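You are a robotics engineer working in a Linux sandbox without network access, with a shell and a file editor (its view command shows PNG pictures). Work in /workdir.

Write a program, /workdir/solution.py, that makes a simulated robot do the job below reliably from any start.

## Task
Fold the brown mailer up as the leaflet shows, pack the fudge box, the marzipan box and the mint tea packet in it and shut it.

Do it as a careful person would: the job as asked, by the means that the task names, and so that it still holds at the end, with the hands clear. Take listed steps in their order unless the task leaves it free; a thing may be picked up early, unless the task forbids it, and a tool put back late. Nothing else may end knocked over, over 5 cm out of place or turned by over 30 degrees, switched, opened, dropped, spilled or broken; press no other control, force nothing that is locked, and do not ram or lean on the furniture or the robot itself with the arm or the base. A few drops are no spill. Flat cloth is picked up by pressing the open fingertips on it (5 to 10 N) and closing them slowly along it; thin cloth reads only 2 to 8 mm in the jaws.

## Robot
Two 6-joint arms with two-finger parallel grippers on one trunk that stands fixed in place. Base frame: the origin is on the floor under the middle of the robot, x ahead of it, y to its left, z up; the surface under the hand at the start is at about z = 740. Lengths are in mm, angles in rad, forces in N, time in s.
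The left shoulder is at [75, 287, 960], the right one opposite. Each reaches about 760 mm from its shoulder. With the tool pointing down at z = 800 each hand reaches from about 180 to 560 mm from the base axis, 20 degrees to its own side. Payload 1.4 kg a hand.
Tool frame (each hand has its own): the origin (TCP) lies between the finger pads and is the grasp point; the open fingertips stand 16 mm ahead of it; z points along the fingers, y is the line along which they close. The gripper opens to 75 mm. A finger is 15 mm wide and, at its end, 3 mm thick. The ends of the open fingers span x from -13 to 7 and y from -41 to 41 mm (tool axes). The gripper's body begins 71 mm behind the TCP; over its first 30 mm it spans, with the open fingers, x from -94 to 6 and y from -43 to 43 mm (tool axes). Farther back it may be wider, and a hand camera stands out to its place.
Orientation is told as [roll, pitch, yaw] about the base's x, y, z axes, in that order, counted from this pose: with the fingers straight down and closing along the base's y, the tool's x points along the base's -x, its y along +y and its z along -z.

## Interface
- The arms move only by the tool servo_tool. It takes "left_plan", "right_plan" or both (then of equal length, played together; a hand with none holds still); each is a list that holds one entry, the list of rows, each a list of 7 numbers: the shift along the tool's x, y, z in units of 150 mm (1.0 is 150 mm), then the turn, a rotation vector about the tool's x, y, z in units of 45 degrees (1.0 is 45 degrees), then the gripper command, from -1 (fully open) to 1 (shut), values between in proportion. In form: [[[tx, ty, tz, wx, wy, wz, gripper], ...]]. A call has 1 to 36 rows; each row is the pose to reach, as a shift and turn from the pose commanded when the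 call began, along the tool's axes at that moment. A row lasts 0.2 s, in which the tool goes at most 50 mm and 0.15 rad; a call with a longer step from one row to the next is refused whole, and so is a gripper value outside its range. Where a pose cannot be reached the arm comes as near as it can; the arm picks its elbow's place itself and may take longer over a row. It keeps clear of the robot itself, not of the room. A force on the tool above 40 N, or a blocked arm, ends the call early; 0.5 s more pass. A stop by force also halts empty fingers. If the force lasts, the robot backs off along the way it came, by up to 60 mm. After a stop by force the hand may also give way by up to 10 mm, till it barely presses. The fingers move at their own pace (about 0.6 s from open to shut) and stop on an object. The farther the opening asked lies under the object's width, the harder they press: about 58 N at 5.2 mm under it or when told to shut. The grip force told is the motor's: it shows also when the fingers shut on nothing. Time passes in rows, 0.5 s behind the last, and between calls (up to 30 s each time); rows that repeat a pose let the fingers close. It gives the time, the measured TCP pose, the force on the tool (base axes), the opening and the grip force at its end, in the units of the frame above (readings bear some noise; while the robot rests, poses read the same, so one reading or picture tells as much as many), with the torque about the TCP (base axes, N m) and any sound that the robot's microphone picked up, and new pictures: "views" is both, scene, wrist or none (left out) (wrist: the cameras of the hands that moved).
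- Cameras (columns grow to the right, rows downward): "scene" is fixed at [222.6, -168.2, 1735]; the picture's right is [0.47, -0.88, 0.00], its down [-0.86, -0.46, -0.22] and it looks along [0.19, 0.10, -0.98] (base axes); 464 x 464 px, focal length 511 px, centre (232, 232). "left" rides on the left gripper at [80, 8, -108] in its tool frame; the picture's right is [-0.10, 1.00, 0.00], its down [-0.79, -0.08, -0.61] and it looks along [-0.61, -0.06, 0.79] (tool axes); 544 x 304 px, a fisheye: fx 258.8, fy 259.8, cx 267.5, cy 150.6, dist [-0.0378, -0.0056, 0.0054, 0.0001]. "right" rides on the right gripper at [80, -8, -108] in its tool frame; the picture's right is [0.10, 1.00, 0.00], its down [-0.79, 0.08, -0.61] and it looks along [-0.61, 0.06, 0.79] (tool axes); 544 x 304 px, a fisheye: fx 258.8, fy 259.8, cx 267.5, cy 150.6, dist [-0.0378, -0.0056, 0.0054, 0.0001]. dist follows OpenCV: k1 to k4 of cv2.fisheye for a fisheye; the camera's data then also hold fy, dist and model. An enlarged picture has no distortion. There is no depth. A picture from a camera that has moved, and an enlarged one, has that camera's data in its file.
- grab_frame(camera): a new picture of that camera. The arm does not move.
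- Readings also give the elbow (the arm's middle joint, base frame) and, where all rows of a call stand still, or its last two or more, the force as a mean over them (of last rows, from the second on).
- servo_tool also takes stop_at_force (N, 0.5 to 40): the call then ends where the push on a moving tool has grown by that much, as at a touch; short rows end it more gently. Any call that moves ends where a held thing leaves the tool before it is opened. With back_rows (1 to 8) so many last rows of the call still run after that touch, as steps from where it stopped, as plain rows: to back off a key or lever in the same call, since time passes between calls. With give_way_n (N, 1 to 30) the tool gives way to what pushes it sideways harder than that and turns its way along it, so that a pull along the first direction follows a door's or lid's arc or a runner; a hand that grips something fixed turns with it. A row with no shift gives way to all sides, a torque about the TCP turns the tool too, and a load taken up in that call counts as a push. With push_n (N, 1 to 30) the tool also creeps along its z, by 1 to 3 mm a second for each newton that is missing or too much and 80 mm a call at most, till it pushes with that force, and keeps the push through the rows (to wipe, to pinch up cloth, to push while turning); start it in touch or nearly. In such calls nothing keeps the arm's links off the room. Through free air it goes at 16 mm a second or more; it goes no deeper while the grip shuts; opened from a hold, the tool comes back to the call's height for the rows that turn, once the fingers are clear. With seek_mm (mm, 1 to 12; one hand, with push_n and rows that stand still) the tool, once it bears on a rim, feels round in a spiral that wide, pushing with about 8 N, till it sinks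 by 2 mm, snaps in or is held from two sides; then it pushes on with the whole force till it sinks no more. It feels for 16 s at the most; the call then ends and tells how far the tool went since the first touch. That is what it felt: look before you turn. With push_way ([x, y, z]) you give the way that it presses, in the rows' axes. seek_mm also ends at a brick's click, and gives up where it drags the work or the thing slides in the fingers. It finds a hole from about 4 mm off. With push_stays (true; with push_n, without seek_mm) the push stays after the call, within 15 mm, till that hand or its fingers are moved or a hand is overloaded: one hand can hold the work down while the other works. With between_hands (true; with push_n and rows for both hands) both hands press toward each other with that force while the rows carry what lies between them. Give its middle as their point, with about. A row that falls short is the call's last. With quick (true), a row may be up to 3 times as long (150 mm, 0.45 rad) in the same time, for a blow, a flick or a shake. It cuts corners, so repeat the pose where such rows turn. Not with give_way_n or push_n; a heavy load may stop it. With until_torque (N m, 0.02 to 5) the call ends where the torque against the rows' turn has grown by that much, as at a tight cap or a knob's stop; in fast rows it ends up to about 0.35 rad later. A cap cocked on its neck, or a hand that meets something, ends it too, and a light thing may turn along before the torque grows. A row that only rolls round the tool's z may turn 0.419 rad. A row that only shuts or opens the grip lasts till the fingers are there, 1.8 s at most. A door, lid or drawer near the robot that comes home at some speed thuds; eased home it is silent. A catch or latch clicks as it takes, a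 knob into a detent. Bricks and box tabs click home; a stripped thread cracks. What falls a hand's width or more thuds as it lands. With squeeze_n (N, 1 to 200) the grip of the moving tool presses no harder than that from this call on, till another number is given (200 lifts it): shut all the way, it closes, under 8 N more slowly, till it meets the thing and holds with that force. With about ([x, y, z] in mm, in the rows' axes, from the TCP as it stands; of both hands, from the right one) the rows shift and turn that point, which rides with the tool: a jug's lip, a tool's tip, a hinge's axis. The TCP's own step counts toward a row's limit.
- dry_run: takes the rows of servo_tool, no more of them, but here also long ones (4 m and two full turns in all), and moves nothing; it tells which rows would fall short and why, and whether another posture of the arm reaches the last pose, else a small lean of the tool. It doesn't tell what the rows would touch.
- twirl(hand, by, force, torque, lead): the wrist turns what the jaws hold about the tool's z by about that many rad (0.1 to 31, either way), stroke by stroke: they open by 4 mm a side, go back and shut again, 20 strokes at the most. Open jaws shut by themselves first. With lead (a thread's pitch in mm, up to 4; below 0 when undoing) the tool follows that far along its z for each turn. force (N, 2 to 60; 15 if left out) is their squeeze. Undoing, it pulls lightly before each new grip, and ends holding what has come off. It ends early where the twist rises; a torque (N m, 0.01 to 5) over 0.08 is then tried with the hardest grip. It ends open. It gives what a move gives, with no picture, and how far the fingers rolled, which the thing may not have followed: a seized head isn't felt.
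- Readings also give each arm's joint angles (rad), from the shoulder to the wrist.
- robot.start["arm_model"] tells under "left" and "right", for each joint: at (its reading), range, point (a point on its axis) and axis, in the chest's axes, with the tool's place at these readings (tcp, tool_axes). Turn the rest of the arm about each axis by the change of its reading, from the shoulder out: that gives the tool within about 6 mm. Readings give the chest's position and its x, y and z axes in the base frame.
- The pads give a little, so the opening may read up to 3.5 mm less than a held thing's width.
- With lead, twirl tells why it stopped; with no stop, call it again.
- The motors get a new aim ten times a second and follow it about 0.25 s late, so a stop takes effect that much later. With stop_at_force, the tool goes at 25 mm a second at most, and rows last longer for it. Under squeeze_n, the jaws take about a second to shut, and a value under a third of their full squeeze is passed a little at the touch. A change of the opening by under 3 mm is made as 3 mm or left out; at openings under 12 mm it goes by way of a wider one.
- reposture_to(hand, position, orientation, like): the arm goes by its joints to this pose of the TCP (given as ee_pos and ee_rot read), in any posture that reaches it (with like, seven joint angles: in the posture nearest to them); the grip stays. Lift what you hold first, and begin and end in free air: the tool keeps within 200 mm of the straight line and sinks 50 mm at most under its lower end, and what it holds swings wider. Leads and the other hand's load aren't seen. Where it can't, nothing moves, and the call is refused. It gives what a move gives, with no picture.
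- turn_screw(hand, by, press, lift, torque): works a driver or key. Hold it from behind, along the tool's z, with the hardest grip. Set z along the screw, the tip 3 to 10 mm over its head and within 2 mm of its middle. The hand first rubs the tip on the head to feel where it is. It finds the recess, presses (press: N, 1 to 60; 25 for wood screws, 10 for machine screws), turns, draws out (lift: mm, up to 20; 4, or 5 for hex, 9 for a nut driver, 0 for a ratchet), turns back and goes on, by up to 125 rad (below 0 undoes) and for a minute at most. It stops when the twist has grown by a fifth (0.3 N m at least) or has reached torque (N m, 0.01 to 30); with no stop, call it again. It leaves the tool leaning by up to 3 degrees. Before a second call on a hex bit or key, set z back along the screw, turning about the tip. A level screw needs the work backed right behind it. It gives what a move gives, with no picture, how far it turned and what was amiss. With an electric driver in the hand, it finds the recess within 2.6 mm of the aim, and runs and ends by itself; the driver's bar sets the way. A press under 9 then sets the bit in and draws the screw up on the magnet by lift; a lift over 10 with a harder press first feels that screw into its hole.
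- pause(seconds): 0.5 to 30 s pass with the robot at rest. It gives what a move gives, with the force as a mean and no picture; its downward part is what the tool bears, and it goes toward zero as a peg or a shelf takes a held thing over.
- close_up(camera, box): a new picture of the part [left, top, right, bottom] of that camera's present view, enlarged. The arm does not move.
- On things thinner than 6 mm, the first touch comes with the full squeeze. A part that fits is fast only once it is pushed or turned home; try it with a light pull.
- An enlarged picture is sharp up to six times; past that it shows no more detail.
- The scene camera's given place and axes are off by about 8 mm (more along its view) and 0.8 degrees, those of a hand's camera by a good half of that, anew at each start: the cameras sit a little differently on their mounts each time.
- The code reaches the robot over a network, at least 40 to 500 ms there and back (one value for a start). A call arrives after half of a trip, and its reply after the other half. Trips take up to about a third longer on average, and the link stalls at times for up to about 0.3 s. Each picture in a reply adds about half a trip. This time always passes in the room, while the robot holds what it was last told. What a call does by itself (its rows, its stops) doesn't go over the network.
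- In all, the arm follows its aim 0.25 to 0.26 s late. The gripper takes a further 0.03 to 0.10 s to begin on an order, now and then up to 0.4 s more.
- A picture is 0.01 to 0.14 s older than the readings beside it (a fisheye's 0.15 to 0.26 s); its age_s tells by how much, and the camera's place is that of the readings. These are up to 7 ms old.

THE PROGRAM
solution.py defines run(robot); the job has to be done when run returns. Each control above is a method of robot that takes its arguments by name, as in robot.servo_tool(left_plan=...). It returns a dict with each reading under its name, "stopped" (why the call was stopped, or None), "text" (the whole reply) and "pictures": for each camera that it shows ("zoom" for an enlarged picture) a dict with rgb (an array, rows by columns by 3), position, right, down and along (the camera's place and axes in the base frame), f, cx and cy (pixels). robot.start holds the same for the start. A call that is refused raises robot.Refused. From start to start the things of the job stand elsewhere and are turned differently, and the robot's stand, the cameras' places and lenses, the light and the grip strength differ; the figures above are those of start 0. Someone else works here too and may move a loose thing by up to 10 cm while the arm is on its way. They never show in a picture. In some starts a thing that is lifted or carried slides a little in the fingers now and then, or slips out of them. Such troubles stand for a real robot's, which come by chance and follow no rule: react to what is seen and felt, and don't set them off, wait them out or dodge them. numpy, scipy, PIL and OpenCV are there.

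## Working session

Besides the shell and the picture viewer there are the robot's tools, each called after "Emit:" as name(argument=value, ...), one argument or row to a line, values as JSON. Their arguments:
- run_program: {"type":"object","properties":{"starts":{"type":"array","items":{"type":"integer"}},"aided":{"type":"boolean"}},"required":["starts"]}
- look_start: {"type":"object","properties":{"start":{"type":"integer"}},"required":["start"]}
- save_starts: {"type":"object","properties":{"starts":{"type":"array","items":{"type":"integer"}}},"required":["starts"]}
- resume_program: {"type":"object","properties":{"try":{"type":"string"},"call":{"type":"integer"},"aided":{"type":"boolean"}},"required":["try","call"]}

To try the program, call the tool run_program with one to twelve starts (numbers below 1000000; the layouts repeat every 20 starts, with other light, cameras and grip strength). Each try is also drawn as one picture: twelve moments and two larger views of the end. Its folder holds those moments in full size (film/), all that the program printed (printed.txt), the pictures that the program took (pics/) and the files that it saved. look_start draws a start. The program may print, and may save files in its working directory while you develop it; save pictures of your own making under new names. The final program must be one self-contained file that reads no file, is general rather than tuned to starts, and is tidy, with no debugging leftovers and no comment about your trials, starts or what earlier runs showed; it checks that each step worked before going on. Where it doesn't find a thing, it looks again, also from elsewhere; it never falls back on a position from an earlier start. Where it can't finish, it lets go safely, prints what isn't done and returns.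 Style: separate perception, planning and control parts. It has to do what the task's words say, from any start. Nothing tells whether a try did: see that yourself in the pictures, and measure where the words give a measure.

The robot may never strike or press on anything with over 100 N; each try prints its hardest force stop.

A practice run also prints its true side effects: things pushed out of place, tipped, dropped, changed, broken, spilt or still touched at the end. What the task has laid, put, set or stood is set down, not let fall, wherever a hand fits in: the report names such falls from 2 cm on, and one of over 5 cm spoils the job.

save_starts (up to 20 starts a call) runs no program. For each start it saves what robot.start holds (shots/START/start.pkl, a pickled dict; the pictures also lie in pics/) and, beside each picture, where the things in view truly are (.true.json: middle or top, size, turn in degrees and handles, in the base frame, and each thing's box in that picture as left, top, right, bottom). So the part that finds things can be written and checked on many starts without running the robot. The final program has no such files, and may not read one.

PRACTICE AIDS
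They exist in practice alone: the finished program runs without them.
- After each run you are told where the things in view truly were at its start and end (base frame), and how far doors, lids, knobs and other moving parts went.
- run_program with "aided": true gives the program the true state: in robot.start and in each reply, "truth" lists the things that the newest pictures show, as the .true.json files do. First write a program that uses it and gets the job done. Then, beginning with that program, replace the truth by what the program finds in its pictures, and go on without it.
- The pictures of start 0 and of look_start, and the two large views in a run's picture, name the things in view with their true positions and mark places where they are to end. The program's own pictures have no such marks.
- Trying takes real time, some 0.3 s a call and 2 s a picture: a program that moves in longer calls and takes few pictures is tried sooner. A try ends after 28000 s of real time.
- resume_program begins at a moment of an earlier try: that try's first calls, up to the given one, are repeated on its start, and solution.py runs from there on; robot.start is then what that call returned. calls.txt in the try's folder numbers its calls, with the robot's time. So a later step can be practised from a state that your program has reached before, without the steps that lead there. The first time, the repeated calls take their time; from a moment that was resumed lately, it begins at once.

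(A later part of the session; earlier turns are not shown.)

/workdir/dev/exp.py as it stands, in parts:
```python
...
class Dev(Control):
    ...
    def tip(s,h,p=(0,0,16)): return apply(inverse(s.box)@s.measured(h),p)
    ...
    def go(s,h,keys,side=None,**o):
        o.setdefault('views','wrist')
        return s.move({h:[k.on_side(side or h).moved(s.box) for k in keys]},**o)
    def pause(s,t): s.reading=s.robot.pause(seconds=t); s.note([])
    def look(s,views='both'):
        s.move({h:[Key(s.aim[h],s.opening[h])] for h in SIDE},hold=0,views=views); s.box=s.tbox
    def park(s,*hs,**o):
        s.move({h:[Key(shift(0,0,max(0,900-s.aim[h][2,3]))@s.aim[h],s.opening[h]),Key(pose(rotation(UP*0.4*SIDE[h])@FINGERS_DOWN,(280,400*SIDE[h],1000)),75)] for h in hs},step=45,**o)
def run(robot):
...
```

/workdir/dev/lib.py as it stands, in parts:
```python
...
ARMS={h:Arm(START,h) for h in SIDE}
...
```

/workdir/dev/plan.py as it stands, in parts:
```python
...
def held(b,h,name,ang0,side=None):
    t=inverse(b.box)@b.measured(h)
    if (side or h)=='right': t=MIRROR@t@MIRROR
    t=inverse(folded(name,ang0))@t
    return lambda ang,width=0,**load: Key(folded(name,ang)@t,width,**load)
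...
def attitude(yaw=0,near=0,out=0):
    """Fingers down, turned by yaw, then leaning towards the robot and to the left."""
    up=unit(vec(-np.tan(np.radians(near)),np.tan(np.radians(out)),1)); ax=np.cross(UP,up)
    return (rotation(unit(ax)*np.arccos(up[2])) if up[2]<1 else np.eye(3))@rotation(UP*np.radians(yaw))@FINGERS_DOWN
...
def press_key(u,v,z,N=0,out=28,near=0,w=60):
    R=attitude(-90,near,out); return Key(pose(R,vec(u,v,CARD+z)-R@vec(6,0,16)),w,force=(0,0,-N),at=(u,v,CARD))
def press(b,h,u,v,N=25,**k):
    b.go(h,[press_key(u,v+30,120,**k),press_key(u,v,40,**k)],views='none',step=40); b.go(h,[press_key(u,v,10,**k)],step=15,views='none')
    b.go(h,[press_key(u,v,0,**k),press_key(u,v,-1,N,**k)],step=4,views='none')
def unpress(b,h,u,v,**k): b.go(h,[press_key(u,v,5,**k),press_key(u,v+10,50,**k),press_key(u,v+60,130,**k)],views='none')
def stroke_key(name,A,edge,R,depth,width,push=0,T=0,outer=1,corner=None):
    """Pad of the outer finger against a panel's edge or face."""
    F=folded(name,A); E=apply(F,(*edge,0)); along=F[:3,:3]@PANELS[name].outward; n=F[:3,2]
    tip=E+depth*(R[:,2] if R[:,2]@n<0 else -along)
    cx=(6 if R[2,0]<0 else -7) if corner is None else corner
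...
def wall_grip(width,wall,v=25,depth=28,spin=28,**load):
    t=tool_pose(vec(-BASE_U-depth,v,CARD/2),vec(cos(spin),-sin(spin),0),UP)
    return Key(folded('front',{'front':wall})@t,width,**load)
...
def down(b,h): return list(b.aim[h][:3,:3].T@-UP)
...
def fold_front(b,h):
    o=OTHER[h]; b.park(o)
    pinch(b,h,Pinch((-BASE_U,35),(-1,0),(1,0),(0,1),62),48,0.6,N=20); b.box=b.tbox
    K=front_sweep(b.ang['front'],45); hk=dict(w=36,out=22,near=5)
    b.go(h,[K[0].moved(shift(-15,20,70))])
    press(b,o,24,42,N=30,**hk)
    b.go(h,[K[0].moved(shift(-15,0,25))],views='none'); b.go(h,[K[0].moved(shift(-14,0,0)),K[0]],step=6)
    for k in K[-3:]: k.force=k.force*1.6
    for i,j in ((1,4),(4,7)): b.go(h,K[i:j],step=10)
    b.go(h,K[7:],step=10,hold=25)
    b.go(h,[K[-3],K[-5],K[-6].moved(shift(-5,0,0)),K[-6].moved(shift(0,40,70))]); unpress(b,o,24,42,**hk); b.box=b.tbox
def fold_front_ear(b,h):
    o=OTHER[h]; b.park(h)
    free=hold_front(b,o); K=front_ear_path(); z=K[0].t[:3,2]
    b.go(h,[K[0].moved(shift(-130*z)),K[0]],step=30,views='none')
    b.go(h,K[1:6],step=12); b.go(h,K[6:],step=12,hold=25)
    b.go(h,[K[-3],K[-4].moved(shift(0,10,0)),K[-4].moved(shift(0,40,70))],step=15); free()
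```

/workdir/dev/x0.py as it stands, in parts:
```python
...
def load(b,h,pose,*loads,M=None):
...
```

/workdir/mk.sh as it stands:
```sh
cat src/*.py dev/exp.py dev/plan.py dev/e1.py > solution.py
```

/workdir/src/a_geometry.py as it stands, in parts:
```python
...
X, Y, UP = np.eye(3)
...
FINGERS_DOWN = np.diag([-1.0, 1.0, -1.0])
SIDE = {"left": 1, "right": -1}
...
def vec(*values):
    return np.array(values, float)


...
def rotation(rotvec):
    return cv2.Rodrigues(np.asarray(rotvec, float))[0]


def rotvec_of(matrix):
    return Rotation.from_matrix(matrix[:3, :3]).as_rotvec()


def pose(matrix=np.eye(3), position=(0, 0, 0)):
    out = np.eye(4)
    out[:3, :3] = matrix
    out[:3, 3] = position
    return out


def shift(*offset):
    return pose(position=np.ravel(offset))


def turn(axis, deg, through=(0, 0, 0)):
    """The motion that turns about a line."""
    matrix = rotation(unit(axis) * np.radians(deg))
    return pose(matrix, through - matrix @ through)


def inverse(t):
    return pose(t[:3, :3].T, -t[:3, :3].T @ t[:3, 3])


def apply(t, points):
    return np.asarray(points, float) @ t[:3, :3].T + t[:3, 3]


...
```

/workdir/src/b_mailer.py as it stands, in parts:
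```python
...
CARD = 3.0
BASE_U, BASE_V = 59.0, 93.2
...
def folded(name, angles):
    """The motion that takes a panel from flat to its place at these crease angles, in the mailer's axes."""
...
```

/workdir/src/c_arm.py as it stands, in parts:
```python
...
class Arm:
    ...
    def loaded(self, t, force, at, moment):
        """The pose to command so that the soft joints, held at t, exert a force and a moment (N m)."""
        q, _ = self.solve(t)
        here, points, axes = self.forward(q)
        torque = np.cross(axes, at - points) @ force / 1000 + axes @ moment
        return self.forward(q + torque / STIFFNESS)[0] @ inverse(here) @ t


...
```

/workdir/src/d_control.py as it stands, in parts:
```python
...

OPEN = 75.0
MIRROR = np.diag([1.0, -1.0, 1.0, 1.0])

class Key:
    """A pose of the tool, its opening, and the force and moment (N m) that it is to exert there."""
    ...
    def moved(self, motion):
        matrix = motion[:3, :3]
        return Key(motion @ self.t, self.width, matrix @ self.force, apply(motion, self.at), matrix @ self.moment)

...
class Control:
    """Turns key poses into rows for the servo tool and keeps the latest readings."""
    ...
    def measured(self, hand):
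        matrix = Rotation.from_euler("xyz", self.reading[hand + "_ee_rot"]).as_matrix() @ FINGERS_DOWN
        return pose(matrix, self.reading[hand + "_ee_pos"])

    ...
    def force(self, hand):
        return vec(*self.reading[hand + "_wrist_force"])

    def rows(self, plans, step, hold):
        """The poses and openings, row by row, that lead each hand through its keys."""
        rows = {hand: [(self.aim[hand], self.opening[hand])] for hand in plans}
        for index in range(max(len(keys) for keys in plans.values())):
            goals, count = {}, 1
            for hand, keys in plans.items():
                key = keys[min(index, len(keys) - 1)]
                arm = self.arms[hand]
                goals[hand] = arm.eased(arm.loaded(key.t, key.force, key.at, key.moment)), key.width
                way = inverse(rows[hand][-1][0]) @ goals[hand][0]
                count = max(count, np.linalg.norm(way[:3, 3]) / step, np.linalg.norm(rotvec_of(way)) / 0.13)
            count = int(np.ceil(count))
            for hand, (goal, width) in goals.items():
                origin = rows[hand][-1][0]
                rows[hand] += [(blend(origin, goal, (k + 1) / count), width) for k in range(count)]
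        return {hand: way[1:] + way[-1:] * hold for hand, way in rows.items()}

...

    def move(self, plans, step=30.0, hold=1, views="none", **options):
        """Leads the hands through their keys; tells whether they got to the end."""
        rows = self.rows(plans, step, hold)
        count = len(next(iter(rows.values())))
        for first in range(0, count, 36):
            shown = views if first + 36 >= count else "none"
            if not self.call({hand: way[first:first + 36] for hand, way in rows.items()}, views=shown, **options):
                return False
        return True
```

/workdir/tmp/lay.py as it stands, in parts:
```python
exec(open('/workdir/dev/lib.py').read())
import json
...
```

Emit:
resume_program(
  try="042_start5",
  call=57,
  aided=true,
)

```text
start 5: the program ran to its end; ended at 259 s after 39 calls; force stops 1, the hardest at 54 N; side effects: none; picture: runs/051_start5/film.png
truly, at the start (base frame, mm): brown mailer middle [386.0, 24.0, 741.0], turned -97.0 degrees; fudge box middle [598.0, 234.0, 749.0], turned -13.0 degrees; brown mailer inside top [390.0, 23.0, 743.0], turned -97.0 degrees; marzipan box middle [415.0, -254.0, 749.0], turned -15.0 degrees; mint tea packet middle [544.0, -218.0, 749.0], turned 103.0 degrees; waste strainer middle [361.0, 481.0, 765.0], turned -90.0 degrees; waste bowl middle [361.0, 571.0, 780.0], turned -90.0 degrees; brown mailer right inner wall middle [362.0, -169.0, 741.0], turned to 0.0 degrees (shut 90.0, open 0.0); brown mailer right front ear middle [283.0, -80.0, 741.0], turned to -0.0 degrees (shut 90.0, open 0.0); brown mailer right wall top middle [366.0, -135.0, 741.0], turned to 0.0 degrees (shut 90.0, open 0.0); brown mailer right outer wall middle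 [370.0, -100.0, 741.0], turned to -0.0 degrees (shut 90.0, open 0.0); thumb screw middle [451.0, 481.0, 779.0], turned -90.0 degrees; brown mailer right back ear middle [460.0, -103.0, 741.0], turned to 0.0 degrees (shut 90.0, open 0.0); waste gasket middle [451.0, 571.0, 765.0], turned -90.0 degrees; brown mailer front wall middle [297.0, 35.0, 741.0], turned to 0.0 degrees (shut 90.0, open 0.0); long slat middle [461.0, -353.0, 770.0], turned -180.0 degrees
truly, at the end (base frame, mm): brown mailer middle [379.0, 36.0, 742.0], turned -102.0 degrees; fudge box middle [598.0, 234.0, 749.0], turned -13.0 degrees; brown mailer inside top [383.0, 35.0, 743.0], turned -102.0 degrees; marzipan box middle [415.0, -254.0, 749.0], turned -15.0 degrees; mint tea packet middle [544.0, -218.0, 749.0], turned 103.0 degrees; brown mailer right front ear middle [269.0, -60.0, 742.0], turned to 0.1 degrees (shut 90.0, open 0.0); brown mailer front wall middle [291.0, 54.0, 742.0], turned to 0.0 degrees (shut 90.0, open 0.0); brown mailer right outer wall middle [354.0, -87.0, 742.0], turned to 0.3 degrees (shut 90.0, open 0.0); brown mailer right wall top middle [348.0, -121.0, 742.0], turned to -0.0 degrees (shut 90.0, open 0.0); brown mailer right inner wall middle [341.0, -154.0, 742.0], turned to -0.0 degrees (shut 90.0, open 0.0); brown mailer right back ear middle [434.0, -68.0, 779.0], turned to 87.8 degrees (shut 90.0, open 0.0); brown mailer left front ear middle [315.0, 168.0, 742.0], turned to 0.1 degrees (shut 90.0, open 0.0); brown mailer back wall middle [465.0, 19.0, 756.0], turned to 27.3 degrees (shut 90.0, open 0.0); brown mailer left outer wall middle [404.0, 158.0, 742.0], turned to 0.0 degrees (shut 90.0, open 0.0); waste strainer middle [361.0, 481.0, 765.0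], turned -90.0 degrees; brown mailer left back ear middle [470.0, 111.0, 779.0], turned to 86.1 degrees (shut 90.0, open 0.0)
truly, parts that move: brown mailer right inner wall turns from 90 (shut) to 0 (open) degrees: 0 at the start, 0 to 0 on the way, -0 at the end; brown mailer right front ear turns from 90 (shut) to 0 (open) degrees: -0 at the start, -0 to 0.1 on the way, 0.1 at the end; brown mailer right wall top turns from 90 (shut) to 0 (open) degrees: 0 at the start, 0 to 0 on the way, -0 at the end; brown mailer right outer wall turns from 90 (shut) to 0 (open) degrees: -0 at the start, -0 to 0.4 on the way, 0.3 at the end; brown mailer right back ear turns from 90 (shut) to 0 (open) degrees: 0 at the start, 0 to 88 on the way, 87.8 at the end; brown mailer front wall turns from 90 (shut) to 0 (open) degrees: 0 at the start, -0.1 to 15.1 on the way, 0 at the end; brown mailer left back ear turns from 90 (shut) to 0 (open) degrees: 86.1 at the start, 85.6 to 89.1 on the way, 86.1 at the end; brown mailer left outer wall turns from 90 (shut) to 0 (open) degrees: 0.1 at the start, 0 to 3.5 on the way, 0 at the end
```

```bash
cd /workdir && ./lg "" 130
```

```text
resume 0.6 042_
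58 L[91 119 118] r1 F[1 -1 -2] w40/0 R[77 -115 133] r1 F[1 2 -3] w60/0 M[360 28 741]-8 t0
59 R[-18 -433 243] r1 F[-4 1 -3] w75/0 M[360 28 741]-8 t0
60 L[86 94 84] r1 F[-13 3 -0] w30/0 M[360 28 741]-8 t0
61 L[76 92 34] r1 F[8 -3 -2] w30/0 M[360 28 741]-8 t0
62 L[76 91 33] r1 F[11 -2 0] w2/52 M[360 29 741]-8 t0
63 L[41 92 37] r3 F[5 -1 0] w2/52 Lbe=89 M[340 36 742]-10 t0 back=32
64 L[40 92 32] r5 F[-3 2 25] w2/52 M[344 34 741]-10 t0 back=37
65 L[26 93 27] r10 F[-6 2 21] w2/52 M[344 34 742]-10 t0 back=59
66 M[344 35 742]-10 t0
67 L[26 92 97] r1 F[5 -2 -1] w30/0 Lbe=86 M[370 30 769]-10 t27 back=27
68 L[73 96 98] r1 F[2 0 2] w30/0 M[370 30 769]-10 t27
69 L[62 95 46] r1 F[12 -3 -2] w30/0 M[370 30 769]-10 t27
70 L[65 94 48] r1 F[5 -2 -1] w2/52 M[370 35 769]-12 t27
71 L[54 90 57] r1 F[9 -2 -1] w2/52 M[362 36 766]-11 t19
72 L[49 92 47] r1 F[6 -1 8] w2/52 Lbe=89 Lout=4 M[359 39 757]-11 t15
73 L[7 92 28] r12 F[-1 1 18] w2/52 Lout=1 M[356 39 742]-11 t0 back=60
74 M[356 39 742]-11 t0
75 L[16 92 108] r1 F[1 0 -4] w30/0 Lbe=86 M[381 33 770]-12 t29 back=28
76 L[-178 338 253] r1 F[-4 -4 -3] w74/0 M[381 33 770]-12 t29
77 R[-91 -34 62] r1 F[-3 -6 -1] w75/0 M[381 33 770]-12 t29
78 R[-92 -35 13] r1 F[0 0 2] w75/0 M[373 34 742]-12 t0
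79 R[-96 -37 1] r2 F[2 -1 28] w74/0 M[373 34 742]-12 t0
80 R[-97 -38 -1] r5 F[-4 -1 31] w66/0 M[373 34 741]-12 t0
81 R[-97 -35 12] r3 F[-3 2 26] w63/14 M[373 34 741]-12 t0 front=15
82 R[-87 -31 28] r10 F[-1 -3 22] w55/0 M[375 34 742]-12 t0 front=0
83 R[-86 -30 33] r1 F[5 6 -3] w75/0 M[379 34 741]-12 t0
84 R[-124 -63 75] r2 F[1 5 -1] w32/0 M[379 34 741]-12 t0
85 L[18 36 57] r1 F[-3 0 2] w36/0 M[379 34 741]-12 t0
86 L[19 36 27] r1 F[0 0 2] w36/0 M[379 34 741]-12 t0
87 L[3 44 3] r4 F[1 0 18] w36/0 M[379 34 741]-12 t0
88 R[-123 -43 33] r1 F[0 -6 2] w32/0 M[379 34 741]-12 t0
89 R[-108 -43 9] r1 F[-2 -6 3] w32/0 M[379 34 741]-12 t0
90 R[-70 -43 60] r1 F[1 5 -2] w32/0 M[379 34 741]-12 t0
91 R[-48 -38 55] r5 F[-11 -1 8] w31/0 M[379 34 741]-12 t0
92 R[-4 -32 51] r0 F[-3 -6 13] w32/0 stopped in row 9 (right hand): the force on the tool passed its limit at 54 M[380 35 741]-11
93 R[-54 -72 116] r2 F[1 5 -1] w32/0 M[379 36 741]-12 t0
94 L[28 101 149] r7 F[0 -1 -4] w36/0 M[379 36 742]-12 t0
95 L[-193 324 238] r6 F[-3 -3 -4] w74/0 M[379 36 742]-12 t0
96 R[-107 -82 71] r0 F[0 1 1] w36/0 M[379 36 742]-12 t0 {'right hand out of re': "row 5 (row 5: the arm would meet the robot's bod
```

```bash
cd /workdir && cat > dev/e1.py <<'E'
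def main(b):
    h='left'; n='left back ear'; b.box=b.tbox
    H=held(b,h,n,{'back':59,n:89}); pad=vec(-4,0,5); N=26
    def K(t,rot,N=N,M=.1,Hf=2,w=0):
        p=apply(H({'back':t,n:89}).t,pad); R=H({'back':rot,n:89}).t[:3,:3]
        return Key(pose(R,p-R@pad),w,force=(-Hf,0,-N),at=p,moment=(0,-M,0))
    b.go(h,[K(60,59)],squeeze_n=20,hold=4,push_n=N,push_way=down(b,h))
    for t,r in ((70,59),(80,55),(90,48)): b.go(h,[K(t,r)],step=3,hold=2,push_n=N,push_way=down(b,h))
    b.pause(6)
    k=K(75,40,0,0,0,30)
    b.go(h,[K(90,48,10,0,0),K(75,40,5,0,0)],step=5); b.go(h,[k,k,k,Key(k.t@shift(0,0,-70),30)]); b.box=b.tbox
    b.look()
E
sh mk.sh
```

```text
(no output)
```

Emit:
resume_program(
  try="051_start5",
  call=66,
  aided=true,
)

```text
start 5: the program ran to its end; ended at 196 s after 8 calls; force stops 1, the hardest at 42 N; side effects: none; picture: runs/052_start5/film.png
truly, at the start (base frame, mm): brown mailer middle [386.0, 24.0, 741.0], turned -97.0 degrees; fudge box middle [598.0, 234.0, 749.0], turned -13.0 degrees; brown mailer inside top [390.0, 23.0, 743.0], turned -97.0 degrees; marzipan box middle [415.0, -254.0, 749.0], turned -15.0 degrees; mint tea packet middle [544.0, -218.0, 749.0], turned 103.0 degrees; waste strainer middle [361.0, 481.0, 765.0], turned -90.0 degrees; waste bowl middle [361.0, 571.0, 780.0], turned -90.0 degrees; brown mailer right inner wall middle [362.0, -169.0, 741.0], turned to 0.0 degrees (shut 90.0, open 0.0); brown mailer right front ear middle [283.0, -80.0, 741.0], turned to -0.0 degrees (shut 90.0, open 0.0); brown mailer right wall top middle [366.0, -135.0, 741.0], turned to 0.0 degrees (shut 90.0, open 0.0); brown mailer right outer wall middle [370.0, -100.0, 741.0], turned to -0.0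 degrees (shut 90.0, open 0.0); thumb screw middle [451.0, 481.0, 779.0], turned -90.0 degrees; brown mailer right back ear middle [460.0, -103.0, 741.0], turned to 0.0 degrees (shut 90.0, open 0.0); waste gasket middle [451.0, 571.0, 765.0], turned -90.0 degrees; brown mailer front wall middle [297.0, 35.0, 741.0], turned to 0.0 degrees (shut 90.0, open 0.0); long slat middle [461.0, -353.0, 770.0], turned -180.0 degrees
truly, at the end (base frame, mm): brown mailer middle [343.0, 34.0, 742.0], turned -98.0 degrees; fudge box middle [598.0, 234.0, 749.0], turned -13.0 degrees; brown mailer inside top [347.0, 34.0, 743.0], turned -98.0 degrees; marzipan box middle [415.0, -254.0, 749.0], turned -15.0 degrees; mint tea packet middle [544.0, -218.0, 749.0], turned 103.0 degrees; brown mailer left outer wall middle [361.0, 158.0, 741.0], turned to -0.0 degrees (shut 90.0, open 0.0); brown mailer left back ear middle [418.0, 116.0, 781.0], turned to 86.2 degrees (shut 90.0, open 0.0); brown mailer left wall top middle [366.0, 192.0, 742.0], turned to 0.1 degrees (shut 90.0, open 0.0); brown mailer left front ear middle [271.0, 162.0, 742.0], turned to 0.1 degrees (shut 90.0, open 0.0); brown mailer left inner wall middle [370.0, 226.0, 742.0], turned to 0.0 degrees (shut 90.0, open 0.0); brown mailer front wall middle [254.0, 47.0, 742.0], turned to 0.8 degrees (shut 90.0, open 0.0); brown mailer back wall middle [424.0, 23.0, 764.0], turned to 44.6 degrees (shut 90.0, open 0.0); brown mailer left lid wing middle [502.0, 118.0, 827.0], turned to 0.1 degrees (shut 90.0, open 0.0); brown mailer lid middle [487.0, 14.0, 826.0], turned to 0.4 degrees (shut 90.0, open 0.0); brown mailer right back ear middle [392.0, -64.0, 781.0], turned to 87.9 degrees (shut 90.0, open 0.0);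 brown mailer right outer wall middle [326.0, -90.0, 742.0], turned to -0.0 degrees (shut 90.0, open 0.0)
truly, parts that move: brown mailer right inner wall turns from 90 (shut) to 0 (open) degrees: 0 at the start, 0 to 0 on the way, 0 at the end; brown mailer right front ear turns from 90 (shut) to 0 (open) degrees: -0 at the start, -0 to -0 on the way, -0 at the end; brown mailer right wall top turns from 90 (shut) to 0 (open) degrees: 0 at the start, 0 to 0 on the way, -0 at the end; brown mailer right outer wall turns from 90 (shut) to 0 (open) degrees: -0 at the start, -0 to -0 on the way, -0 at the end; brown mailer right back ear turns from 90 (shut) to 0 (open) degrees: 0 at the start, 0 to 88 on the way, 87.9 at the end; brown mailer front wall turns from 90 (shut) to 0 (open) degrees: 0 at the start, 0 to 0.9 on the way, 0.8 at the end; brown mailer left back ear turns from 90 (shut) to 0 (open) degrees: 86.1 at the start, 85.6 to 89.1 on the way, 86.2 at the end; brown mailer left outer wall turns from 90 (shut) to 0 (open) degrees: 0.1 at the start, 0 to 0.1 on the way, -0 at the end
```

```bash
cd /workdir && ./lg "" 130
```

```text
resume 0.5 051_
67 L[13 95 -3] r13 F[-5 0 26] w3/20 Lbe=88 M[343 35 741]-9 t0 back=92
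68 L[12 95 -3] r14 F[-3 1 28] w3/20 M[343 35 741]-9 t0
69 L[15 94 -3] r16 F[-12 1 33] w3/19 M[343 35 741]-9 t0
70 L[24 92 5] r0 F[-3 1 11] w3/20 stopped in row 3 (left hand): the force on the tool passed its limit at 42 M[346 34 741]-9 t0 {'
71 M[347 34 741]-9 t0
72 L[23 92 10] r1 F[0 0 2] w2/19 M[347 34 741]-8 t0 back=83
73 L[-11 91 71] r2 F[4 -2 -2] w30/0 M[343 34 742]-8 t0 back=45
74 L[-8 93 70] r2 F[4 -1 -1] w30/0 R[-1 -437 244] r1 F[-1 -1 -0] w75/0 M[343 34 742]-8 t0
```

```bash
cd /workdir
cat > dev/e1.py <<'E'
def main(b):
    b.look(); b.go('left',[Key(inverse(b.box)@b.aim['left'],75)],squeeze_n=200)
    fold_front(b,'right')
    if b.ang['front']>60:
        for h in SIDE: fold_front_ear(b,h)
    b.look()
E
sh mk.sh
```

```text
(no output)
```

Emit:
resume_program(
  try="052_start5",
  call=74,
  aided=true,
)

```text
start 5: the program ran to its end; ended at 247 s after 22 calls; force stops 3, the hardest at 42 N; side effects: none; picture: runs/053_start5/film.png
truly, at the start (base frame, mm): brown mailer middle [386.0, 24.0, 741.0], turned -97.0 degrees; fudge box middle [598.0, 234.0, 749.0], turned -13.0 degrees; brown mailer inside top [390.0, 23.0, 743.0], turned -97.0 degrees; marzipan box middle [415.0, -254.0, 749.0], turned -15.0 degrees; mint tea packet middle [544.0, -218.0, 749.0], turned 103.0 degrees; waste strainer middle [361.0, 481.0, 765.0], turned -90.0 degrees; waste bowl middle [361.0, 571.0, 780.0], turned -90.0 degrees; brown mailer right inner wall middle [362.0, -169.0, 741.0], turned to 0.0 degrees (shut 90.0, open 0.0); brown mailer right front ear middle [283.0, -80.0, 741.0], turned to -0.0 degrees (shut 90.0, open 0.0); brown mailer right wall top middle [366.0, -135.0, 741.0], turned to 0.0 degrees (shut 90.0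, open 0.0); brown mailer right outer wall middle [370.0, -100.0, 741.0], turned to -0.0 degrees (shut 90.0, open 0.0); thumb screw middle [451.0, 481.0, 779.0], turned -90.0 degrees; brown mailer right back ear middle [460.0, -103.0, 741.0], turned to 0.0 degrees (shut 90.0, open 0.0); waste gasket middle [451.0, 571.0, 765.0], turned -90.0 degrees; brown mailer front wall middle [297.0, 35.0, 741.0], turned to 0.0 degrees (shut 90.0, open 0.0); long slat middle [461.0, -353.0, 770.0], turned -180.0 degrees
truly, at the end (base frame, mm): brown mailer middle [396.0, 45.0, 741.0], turned -76.0 degrees; fudge box middle [598.0, 234.0, 749.0], turned -13.0 degrees; brown mailer inside top [400.0, 46.0, 743.0], turned -76.0 degrees; marzipan box middle [415.0, -254.0, 749.0], turned -15.0 degrees; mint tea packet middle [544.0, -218.0, 749.0], turned 103.0 degrees; brown mailer left back ear middle [434.0, 150.0, 781.0], turned to 85.9 degrees (shut 90.0, open 0.0); brown mailer front wall middle [312.0, 23.0, 755.0], turned to 25.2 degrees (shut 90.0, open 0.0); brown mailer right front ear middle [342.0, -89.0, 754.0], turned to 0.1 degrees (shut 90.0, open 0.0); brown mailer left lid wing middle [513.0, 184.0, 824.0], turned to 0.1 degrees (shut 90.0, open 0.0); brown mailer left outer wall middle [365.0, 166.0, 742.0], turned to 0.1 degrees (shut 90.0, open 0.0); brown mailer left wall top middle [356.0, 200.0, 742.0], turned to 0.1 degrees (shut 90.0, open 0.0); brown mailer left front ear middle [284.0, 136.0, 754.0], turned to 0.1 degrees (shut 90.0, open 0.0); brown mailer back wall middle [476.0, 65.0, 763.0], turned to 43.0 degrees (shut 90.0, open 0.0); brown mailer lid middle [539.0, 82.0, 823.0], turned to -0.2 degrees (shut 90.0, open 0.0); brown mailer left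 inner wall middle [348.0, 233.0, 742.0], turned to 0.0 degrees (shut 90.0, open 0.0); brown mailer right outer wall middle [428.0, -76.0, 742.0], turned to 0.1 degrees (shut 90.0, open 0.0)
truly, parts that move: brown mailer right inner wall turns from 90 (shut) to 0 (open) degrees: 0 at the start, -0.1 to 0 on the way, -0.1 at the end; brown mailer right front ear turns from 90 (shut) to 0 (open) degrees: -0 at the start, -0 to 0.1 on the way, 0.1 at the end; brown mailer right wall top turns from 90 (shut) to 0 (open) degrees: 0 at the start, -0.1 to 0 on the way, -0.1 at the end; brown mailer right outer wall turns from 90 (shut) to 0 (open) degrees: -0 at the start, -0 to 0.6 on the way, 0.1 at the end; brown mailer right back ear turns from 90 (shut) to 0 (open) degrees: 0 at the start, 0 to 87.9 on the way, 87.7 at the end; brown mailer front wall turns from 90 (shut) to 0 (open) degrees: 0 at the start, 0 to 50.2 on the way, 25.2 at the end; brown mailer left back ear turns from 90 (shut) to 0 (open) degrees: 89.1 at the start, 85.9 to 89.1 on the way, 85.9 at the end; brown mailer left outer wall turns from 90 (shut) to 0 (open) degrees: 0 at the start, 0 to 0.6 on the way, 0.1 at the end
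```

```bash
cd /workdir && ./lg "" 130
```

```text
resume 0.2 052_
75 L[-8 93 70] r2 F[3 -2 -3] w30/0 R[-1 -437 244] r1 F[0 -1 0] w75/0 M[343 34 742]-8 t0
76 L[-8 93 70] r2 F[0 0 -1] w75/0 M[343 34 742]-8 t0
77 L[-111 354 243] r1 F[-5 -3 -3] w75/0 M[343 34 742]-8 t0
78 R[-91 -34 65] r1 F[-3 -6 2] w75/0 M[343 34 742]-8 t0
79 R[-91 -33 16] r0 F[-1 0 3] w75/0 M[343 34 742]-8 t0
80 R[-92 -34 -1] r3 F[-3 -2 20] w75/0 M[343 34 741]-8 t0
81 R[-86 -34 -1] r3 F[-10 -2 22] w67/7 M[344 34 741]-8 t0
82 R[-87 -32 10] r3 F[-4 -2 21] w60/15 M[348 34 741]-8 t0 front=16
83 R[-78 -30 28] r7 F[4 -1 27] w59/10 M[348 34 741]-8 t0 front=50
84 R[-85 -27 36] r1 F[3 3 -1] w75/0 M[348 34 741]-8 t0 front=21
85 R[-116 -55 79] r1 F[2 5 -1] w32/0 M[348 34 741]-8 t0
86 L[16 40 40] r2 F[-1 1 2] w36/0 M[348 34 741]-8 t0
87 L[16 40 9] r2 F[-1 0 2] w36/0 M[348 34 741]-8 t0
88 L[15 41 5] r0 F[3 0 6] w36/0 stopped in row 15 (left hand): the force on the tool passed its limit at 41 M[348 34 741]-8 t0 {'s
89 R[-116 -39 34] r1 F[-1 -5 2] w32/0 M[347 34 741]-8 t0
90 R[-101 -37 10] r1 F[-2 -4 2] w32/0 M[347 35 741]-7 t0 front=18
91 R[-74 -41 37] r3 F[0 4 -3] w32/1 M[359 33 742]-3 t1 front=41
92 R[-37 -49 50] r4 F[-5 -5 -2] w32/1 M[383 35 743]9 t1 front=50
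93 R[1 -30 46] r0 F[-5 -10 12] w32/0 stopped in row 10 (right hand): the force on the tool passed its limit at 4 M[396 45 741]14 t
94 R[-56 -71 117] r1 F[0 4 -2] w32/0 M[396 45 742]14 t0
95 L[27 108 138] r7 F[6 -1 -0] w36/0 M[396 45 741]14 t0
96 L[15 91 137] r7 F[5 -4 0] w36/0 R[-128 -44 117] r1 F[2 2 -2] w32/0 M[396 45 741]14 t0
```

```bash
cd /workdir && python3 - <<'E'
import pickle
st,rec=pickle.load(open('runs/052_start5/rec.pkl','rb'))
for r in (rec[0],rec[3]):
    t=r['text']; print(t[:t.find('truth')][:1100]); print([k for k in r]); print()
E
sed -n 66,72p runs/052_start5/calls.txt | cut -c1-200
```

```text
clock: 179.7
left_ee_pos: [361.8, 128.4, 748.5]
left_ee_rot: [0.025, -0.775, -0.214]
left_wrist_force: [-4.8, 1.2, 26.3]
left_mean force: [-0.45, -0.38, 19.19]
left_wrist_torque: [-0.13, 0.04, -0.06]
left_width: 2.7
left_finger_force: 20.3
left_joint angles: [0.627, 0.483, 0.0, 2.588, -0.654, 1.878, 0.304]
left_elbow: [176.0, 215.8, 1194.1]
right_ee_pos: [281.3, -399.0, 999.5]
right_ee_rot: [0.008, -0.005, -0.396]
right_wrist_force: [-0.6, -0.5, -0.6]
right_mean force: [-1.46, 0.6, -0.53]
right_wrist_torque: [0.04, -0.05, 0.02]
right_width: 74.9
right_finger_force: 0.0
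right_joint angles: [-0.422, 0.051, 0.0, 1.695, 1.391, 1.562, -0.026]
right_elbow: [91.0, -313.9, 1224.0]
left joints allow a turn about the tool's z of: [2.094, -1.745]
chest position: [-0.4, -0.0, 960.2]
chest axes: [[1.0, 0.0, 0.0004], [0.0, 1.0, 0.0001], [-0.0004, -0.0001, 1.0]
['stopped', 'text', 'clock', 'left_ee_pos', 'left_ee_rot', 'left_wrist_force', 'left_mean force', 'left_wrist_torque', 'left_width', 'left_finger_force', 'left_joint angles', 'left_elbow', 'right_ee_pos', 'right_ee_rot', 'right_wrist_force', 'right_mean force', 'right_wrist_torque', 'right_width', 'right_finger_force', 'right_joint angles', 'right_elbow', "left joints allow a turn about the tool's z of", 'chest position', 'chest axes', 'truth', 'pictures']

clock: 183.8
left_ee_pos: [372.3, 123.0, 756.5]
left_ee_rot: [0.012, -0.784, -0.194]
left_wrist_force: [-2.8, 1.5, 11.0]
left_wrist_torque: [-0.02, 0.15, -0.01]
left_width: 2.7
left_finger_force: 20.1
left_joint angles: [0.62, 0.468, 0.0, 2.545, -0.604, 1.878, 0.312]
left_elbow: [173.0, 219.1, 1196.0]
right_ee_pos: [281.5, -398.9, 999.5]
right_ee_rot: [0.01, -0.005, -0.394]
right_wrist_force: [0.2, 0.8, 0.4]
right_wrist_torque: [0.05, -0.02, 0.04]
right_width: 74.9
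right_finger_force: 0.2
right_joint angles: [-0.422, 0.051, 0.0, 1.695, 1.391, 1.56, -0.028]
right_elbow: [91.0, -313.9, 1224.0]
left joints allow a turn about the tool's z of: [2.443, -1.745]
chest position: [-0.2, 0.1, 960.3]
chest axes: [[1.0, 0.0, 0.0003], [0.0, 1.0, 0.0], [-0.0003, 0.0, 1.0]]
stops so far: 1, the hardest at 42 N
stopped in row 3 (left hand): the force on the tool passed its limit at 42 N (the readings are from after the stop); the commanded pose is now the measured on
['stopped', 'text', 'clock', 'left_ee_pos', 'left_ee_rot', 'left_wrist_force', 'left_wrist_torque', 'left_width', 'left_finger_force', 'left_joint angles', 'left_elbow', 'right_ee_pos', 'right_ee_rot', 'right_wrist_force', 'right_wrist_torque', 'right_width', 'right_finger_force', 'right_joint angles', 'right_elbow', "left joints allow a turn about the tool's z of", 'chest position', 'chest axes', 'stops so far', 'stopped in row 3 (left hand)', 'truth', 'pictures']

66 177.9 s pause
67 179.7 s servo_tool
68 181.3 s servo_tool
69 182.7 s servo_tool
70 183.8 s servo_tool
71 190.4 s pause
72 193.3 s servo_tool
```

```bash
cd /workdir && cat > tmp/aim.py <<'E'
exec(open('/workdir/dev/lib.py').read())
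np.set_printoptions(precision=1)
run=sys.argv[1]
st,rec=pickle.load(open(f'runs/{run}_start5/rec.pkl','rb')); S=pickle.load(open(f'runs/{run}_start5/state2.pkl','rb'))
for r,s in list(zip(rec,S))[int(sys.argv[2]):int(sys.argv[3])]:
    o=''
    for h in SIDE:
        m=pose(Rotation.from_euler('xyz',r[h+'_ee_rot']).as_matrix()@FINGERS_DOWN,r[h+'_ee_pos'])
        e=ARMS[h].loaded(m,-vec(*r[h+'_wrist_force']),m[:3,3],-vec(*r[h+'_wrist_torque']))
        a=s['aim'][h]
        o+=' %s off%s est%s %s F%s'%(h[0],(a[:3,3]-m[:3,3]),(e[:3,3]-a[:3,3]),np.degrees(rotvec_of(e@inverse(a))),vec(*r[h+'_wrist_force']).round()) if h==sys.argv[4] else ''
    print(o.replace('  ',' '),'STOP' if r['stopped'] else '')
E
python3 tmp/aim.py 044 1 20 left;  python3 tmp/aim.py 052 0 8 left
```

```text
 l off[-0.1 2.3 1.2] est[17.7 4.6 -2. ] [ 2. -4.9 -0.1] F[-5. -2. -3.] 
 l off[0.2 2.4 1.1] est[17.9 3.5 -2. ] [ 1.7 -4.9 0.4] F[-5. -1. -3.] 
 l off[0.1 2.4 1.1] est[13.2 3.9 -2.2] [ 1.9 -3.6 0.4] F[-4. -2. -2.] 
 l off[0.1 2.3 1. ] est[ 6.2 -0.4 -1.1] [ 0.8 -2.1 0.3] F[-2. -0. -2.] 
 l off[-0.  2.3 0.9] est[10.3 1.5 -1.7] [ 1.3 -3.  0.6] F[-3. -1. -2.] 
 l off[ 1. -3.5 2. ] est[ 1.  5.1 -3.4] [ 1.7 -0.7 -0.1] F[-1. -0. 3.] 
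 l off[ 3.9 -2.1 2. ] est[15.5 5.4 -2.9] [ 2.2 -3.8 0.3] F[-5. -2. 2.] 
 l off[ 0. -3.3 2.2] est[15.9 -0.1 -0.1] [ 0.4 -4.8 -0.5] F[-4. 2. 3.] 
 l off[-2.8 0.1 2.4] est[ 4.7 -2.1 -0.5] [-0.6 -1. -0.1] F[-0. 0. -2.] 
 l off[-1.2 -1.7 4.9] est[-0.8 -2.3 -1.4] [-0.3 1.  0.7] F[ 0. 0. -3.] 
 l off[-1. -1.7 4.6] est[-3.1 -1.9 -1.4] [-0.2 1.5 0.7] F[ 1. -0. -3.] 
 l off[-1.2 -1.9 4.4] est[-3.2 1. -3. ] [0.7 1.6 0.6] F[ 1. -1. -2.] 
 l off[ 1.7 -0.3 2.6] est[-3.2 4.3 -5. ] [1.5 1.1 0.4] F[-0. -0. 4.] 
 l off[ 1.7 -1.  2.6] est[ 6.2 -6.4 1.9] [-1.2 -1.6 -0.5] F[-2. 3. 2.] 
 l off[-0.2 -0.  1.8] est[11.7 -9.3 4.8] [-1.7 -3. -0.7] F[-3. 3. 1.] 
 l off[-21.4 25.3 -10.3] est[11.3 -4.2 -1.7] [-0.5 -2.3 0.5] F[-3. 2. 23.] 
 l off[-20.8 25.1 -10.5] est[-3.3 2.1 -4.1] [0.6 1.1 0.7] F[ 0. -1. 25.] 
 l off[-20.8 25.1 -10.5] est[ 1.2 -2.3 -3. ] [-0.5 0.1 0.2] F[-0. 1. 24.] 
 l off[-20.8 25.1 -10.4] est[-4.3 0.4 -3.9] [0.1 1.4 0.5] F[ 1. 0. 25.] 
 l off[-41.  26.3 -18.5] est[ 2.9 -3.8 -8.1] [-1.2 -1.6 0.4] F[-5. 1. 26.] 
 l off[-45.5 27.7 -22.2] est[ -4.  -0.6 -10.6] [-0.5 0.2 -0.2] F[-2. 1. 28.] 
 l off[-51.  28. -22.9] est[12.6 -5.4 -4.8] [-1. -4. -0.3] F[-12.  3. 33.] 
 l off[0. 0. 0.] est[-11.1  4.7 -9.3] [ 1.2 3. -0.5] F[-3. 2. 11.] STOP
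 l off[-1.1 0.4 -0.2] est[-10.7  3.2 -9.6] [ 0.6 3. -0.4] F[-3. 2. 11.] 
 l off[-4.9 2.5 1.5] est[ 0.3 1.4 -4.2] [ 0.6 -0.3 -0.3] F[-0. -0. 2.] 
 l off[ 2. -0.4 6.1] est[-13.  9.9 -10.6] [ 2.9 4. -0.5] F[ 4. -2. -2.] 
 l off[ 2.8 -0.7 6.4] est[-15.1  9. -11.3] [ 2.6 4.6 -0.7] F[ 4. -2. -1.] 
```

```bash
cd /workdir
python3 - <<'E'
s=open('src/d_control.py').read()
s=s.replace('''    def rows(self''','''    def resync(self, hand):
        """In free air the hand rests near its command: what lies beyond the joints' friction is a lost count."""
        here, aim = self.measured(hand), self.aim[hand]
        off = here[:3, 3] + SAG - aim[:3, 3]
        twist = rotvec_of(here @ inverse(aim))
        self.aim[hand] = pose(rotation(twist - np.clip(twist, -0.012, 0.012)) @ aim[:3, :3],
                              aim[:3, 3] + off - np.clip(off, -1.5, 1.5))

    def rows(self''').replace('OPEN = 75.0','OPEN = 75.0\nSAG = vec(0, 0, 2)')
s=s.replace('hold=1, views="none", **options):','hold=1, views="none", free=False, **options):').replace('''                return False
        return True''','''                return False
        for hand in plans if free else ():
            self.resync(hand)
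        return True''')
open('src/d_control.py','w').write(s)
s=open('dev/exp.py').read()
s=s.replace("for h in hs},step=45,**o)","for h in hs},step=45,free=True,**o)")
open('dev/exp.py','w').write(s)
s=open('dev/plan.py').read()
a=s.index('def press(b'); e=s.index('def unpress')
s=s[:a]+'''def press(b,h,u,v,N=25,**k):
    b.go(h,[press_key(u,v+30,120,**k),press_key(u,v,25,**k)],views='none',step=40,free=True)
    for z in (-2,-6,-10):
        b.go(h,[press_key(u,v,z,4,**k)],step=6,views='none')
        if b.force(h)[2]>9: break
    z=b.tip(h,(6,0,16))[2]-CARD-0.12*(N-b.force(h)[2])
    b.go(h,[press_key(u,v,z,N,**k)],step=4,views='none')
'''+s[e:]
s=s.replace("press(b,o,24,42,N=30,**hk)","press(b,o,24,42,N=27,**hk)")
open('dev/plan.py','w').write(s)
E
cat > dev/e1.py <<'E'
def main(b):
    b.look(); b.go('left',[Key(inverse(b.box)@b.aim['left'],75)],squeeze_n=200); b.park('right')
    fold_front(b,'right')
    if b.ang['front']>60:
        for h in SIDE: fold_front_ear(b,h)
    b.look()
E
sh mk.sh
```

```text
(no output)
```

Emit:
resume_program(
  try="052_start5",
  call=74,
  aided=true,
)

```text
start 5: the program ran to its end; ended at 247 s after 23 calls; force stops 1, the hardest at 41 N; side effects: none; picture: runs/054_start5/film.png
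truly, at the start (base frame, mm): brown mailer middle [386.0, 24.0, 741.0], turned -97.0 degrees; fudge box middle [598.0, 234.0, 749.0], turned -13.0 degrees; brown mailer inside top [390.0, 23.0, 743.0], turned -97.0 degrees; marzipan box middle [415.0, -254.0, 749.0], turned -15.0 degrees; mint tea packet middle [544.0, -218.0, 749.0], turned 103.0 degrees; waste strainer middle [361.0, 481.0, 765.0], turned -90.0 degrees; waste bowl middle [361.0, 571.0, 780.0], turned -90.0 degrees; brown mailer right inner wall middle [362.0, -169.0, 741.0], turned to 0.0 degrees (shut 90.0, open 0.0); brown mailer right front ear middle [283.0, -80.0, 741.0], turned to -0.0 degrees (shut 90.0, open 0.0); brown mailer right wall top middle [366.0, -135.0, 741.0], turned to 0.0 degrees (shut 90.0, open 0.0); brown mailer right outer wall middle [370.0, -100.0, 741.0], turned to -0.0 degrees (shut 90.0, open 0.0); thumb screw middle [451.0, 481.0, 779.0], turned -90.0 degrees; brown mailer right back ear middle [460.0, -103.0, 741.0], turned to 0.0 degrees (shut 90.0, open 0.0); waste gasket middle [451.0, 571.0, 765.0], turned -90.0 degrees; brown mailer front wall middle [297.0, 35.0, 741.0], turned to 0.0 degrees (shut 90.0, open 0.0); long slat middle [461.0, -353.0, 770.0], turned -180.0 degrees
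truly, at the end (base frame, mm): brown mailer middle [337.0, 44.0, 741.0], turned -93.0 degrees; fudge box middle [598.0, 234.0, 749.0], turned -13.0 degrees; brown mailer inside top [341.0, 44.0, 743.0], turned -93.0 degrees; marzipan box middle [415.0, -254.0, 749.0], turned -15.0 degrees; mint tea packet middle [544.0, -218.0, 749.0], turned 103.0 degrees; brown mailer left back ear middle [404.0, 133.0, 781.0], turned to 86.0 degrees (shut 90.0, open 0.0); brown mailer left lid wing middle [489.0, 143.0, 824.0], turned to 0.1 degrees (shut 90.0, open 0.0); brown mailer right back ear middle [396.0, -50.0, 781.0], turned to 87.8 degrees (shut 90.0, open 0.0); brown mailer right front ear middle [242.0, -68.0, 742.0], turned to 0.1 degrees (shut 90.0, open 0.0); brown mailer right outer wall middle [331.0, -81.0, 742.0], turned to 0.1 degrees (shut 90.0, open 0.0); brown mailer front wall middle [247.0, 48.0, 742.0], turned to 0.3 degrees (shut 90.0, open 0.0); brown mailer left outer wall middle [343.0, 169.0, 742.0], turned to 0.5 degrees (shut 90.0, open 0.0); brown mailer lid middle [484.0, 37.0, 824.0], turned to -0.2 degrees (shut 90.0, open 0.0); brown mailer right wall top middle [329.0, -115.0, 742.0], turned to -0.1 degrees (shut 90.0, open 0.0); brown mailer left wall top middle [344.0, 204.0, 742.0], turned to 0.1 degrees (shut 90.0, open 0.0); brown mailer back wall middle [419.0, 40.0, 763.0], turned to 43.0 degrees (shut 90.0, open 0.0)
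truly, parts that move: brown mailer right inner wall turns from 90 (shut) to 0 (open) degrees: 0 at the start, -0.1 to 0 on the way, -0.1 at the end; brown mailer right front ear turns from 90 (shut) to 0 (open) degrees: -0 at the start, -0 to 0.1 on the way, 0.1 at the end; brown mailer right wall top turns from 90 (shut) to 0 (open) degrees: 0 at the start, -0.1 to 0 on the way, -0.1 at the end; brown mailer right outer wall turns from 90 (shut) to 0 (open) degrees: -0 at the start, -0 to 0.2 on the way, 0.1 at the end; brown mailer right back ear turns from 90 (shut) to 0 (open) degrees: 0 at the start, 0 to 87.9 on the way, 87.8 at the end; brown mailer front wall turns from 90 (shut) to 0 (open) degrees: 0 at the start, 0 to 0.8 on the way, 0.3 at the end; brown mailer left outer wall turns from 90 (shut) to 0 (open) degrees: -0 at the start, -0 to 0.7 on the way, 0.5 at the end; brown mailer left back ear turns from 90 (shut) to 0 (open) degrees: 86.2 at the start, 86 to 86.2 on the way, 86 at the end
```

```bash
cd /workdir && ./lg "" 130 | tail -n +9
```

```text
82 R[-87 -33 -1] r3 F[-9 3 22] w67/7 M[343 34 741]-8 t0
83 R[-89 -32 10] r2 F[-2 1 21] w60/0 M[346 34 742]-8 t0
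84 R[-78 -30 27] r7 F[3 -3 27] w56/0 M[346 34 742]-8 t0
85 R[-84 -26 36] r1 F[4 4 -2] w74/0 M[350 44 745]-3 t3
86 R[-122 -60 77] r1 F[2 5 -2] w32/0 M[336 44 742]-3 t0
87 L[16 40 26] r2 F[-1 0 3] w36/0 M[336 44 742]-3 t0
88 L[16 40 3] r1 F[-5 6 26] w36/1 M[336 44 741]-3 t0
89 L[10 44 -3] r4 F[-2 3 37] w36/0 M[336 44 741]-3 t0
90 R[-122 -40 34] r1 F[-1 -4 2] w32/0 M[336 44 741]-3 t0
91 R[-106 -39 10] r0 F[-2 -5 2] w32/0 M[336 44 741]-3 t0
92 R[-68 -37 62] r0 F[3 6 -2] w32/0 M[336 44 741]-3 t0
93 R[-41 -33 58] r4 F[-13 -6 6] w32/0 M[336 44 741]-3 t0
94 R[-46 -35 58] r0 F[1 2 2] w32/0 stopped in row 6 (right hand): the force on the tool passed its limit at 41 M[336 44 741]-3 t0
95 R[-51 -69 121] r2 F[0 1 -4] w32/0 M[337 44 741]-3 t0
96 L[34 97 142] r8 F[2 0 -3] w36/0 M[337 44 741]-3 t0
97 L[46 98 142] r8 F[1 -1 -3] w36/0 R[-39 -70 121] r2 F[0 1 -3] w32/0 M[337 44 741]-3 t0
```

```bash
cd /workdir
cat >> dev/plan.py <<'E'
def tipped(t): return turn(Y,t,(BASE_U,0,0))
def tip_back(b,h):
    a=b.ang['back']; R=attitude(0,22,0)
    K=lambda t,gap=0: Key(pose(R,apply(folded('back',{'back':t}),(160,40,CARD+gap))-R@vec(0,0,16)),0)
    b.go(h,[K(a,30).moved(shift(-20,0,60)),K(a,15)],free=True,views='none'); b.go(h,[K(t) for t in np.linspace(a,6,4)],step=10); b.go(h,[K(6).moved(shift(0,0,130))],free=True)
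def take_front(b,h,top=130,v=35,spin=20):
    t=b.ang['back']; G=lambda tilt,a,w,back=0,M=0: Key(tipped(tilt)@wall_grip(w,a,v,32,spin).t@shift(0,0,-back),w)
    b.go(h,[G(t,0,45,130),G(t,0,45,60)],free=True,views='none'); b.go(h,[G(t,0,45)],step=15,views='none'); b.go(h,[G(t,0,0)],hold=4)
    def K(tilt,a,M,N=None):
        k=G(tilt,a,0); k.at=apply(tipped(tilt),(-59,v,0)); k.force=-UP*(M/0.118 if N is None else N); k.moment=Y*M; return k
    b.go(h,[K(t*.66,25,.2),K(t*.33,48,.35),K(3,72,.5)],step=15)
    b.go(h,[K(3,100,.65),K(3,top,.85)],hold=28)
    b.go(h,[K(3,100,.3),K(1,82,0,0)]); b.box=b.tbox
    return K
E
cat > dev/e1.py <<'E'
def main(b):
    b.look(); b.go('left',[Key(inverse(b.box)@b.aim['left'],75)],squeeze_n=200); b.park('right')
    B=b.box; tip_back(b,'left'); b.box=B
    K=take_front(b,'left')
    k=K(1,78,0,0); k.width=36; b.go('left',[k,k,k,Key(k.t@shift(0,0,-70),36)],free=True)
    b.look()
E
sh mk.sh
```

```text
(no output)
```

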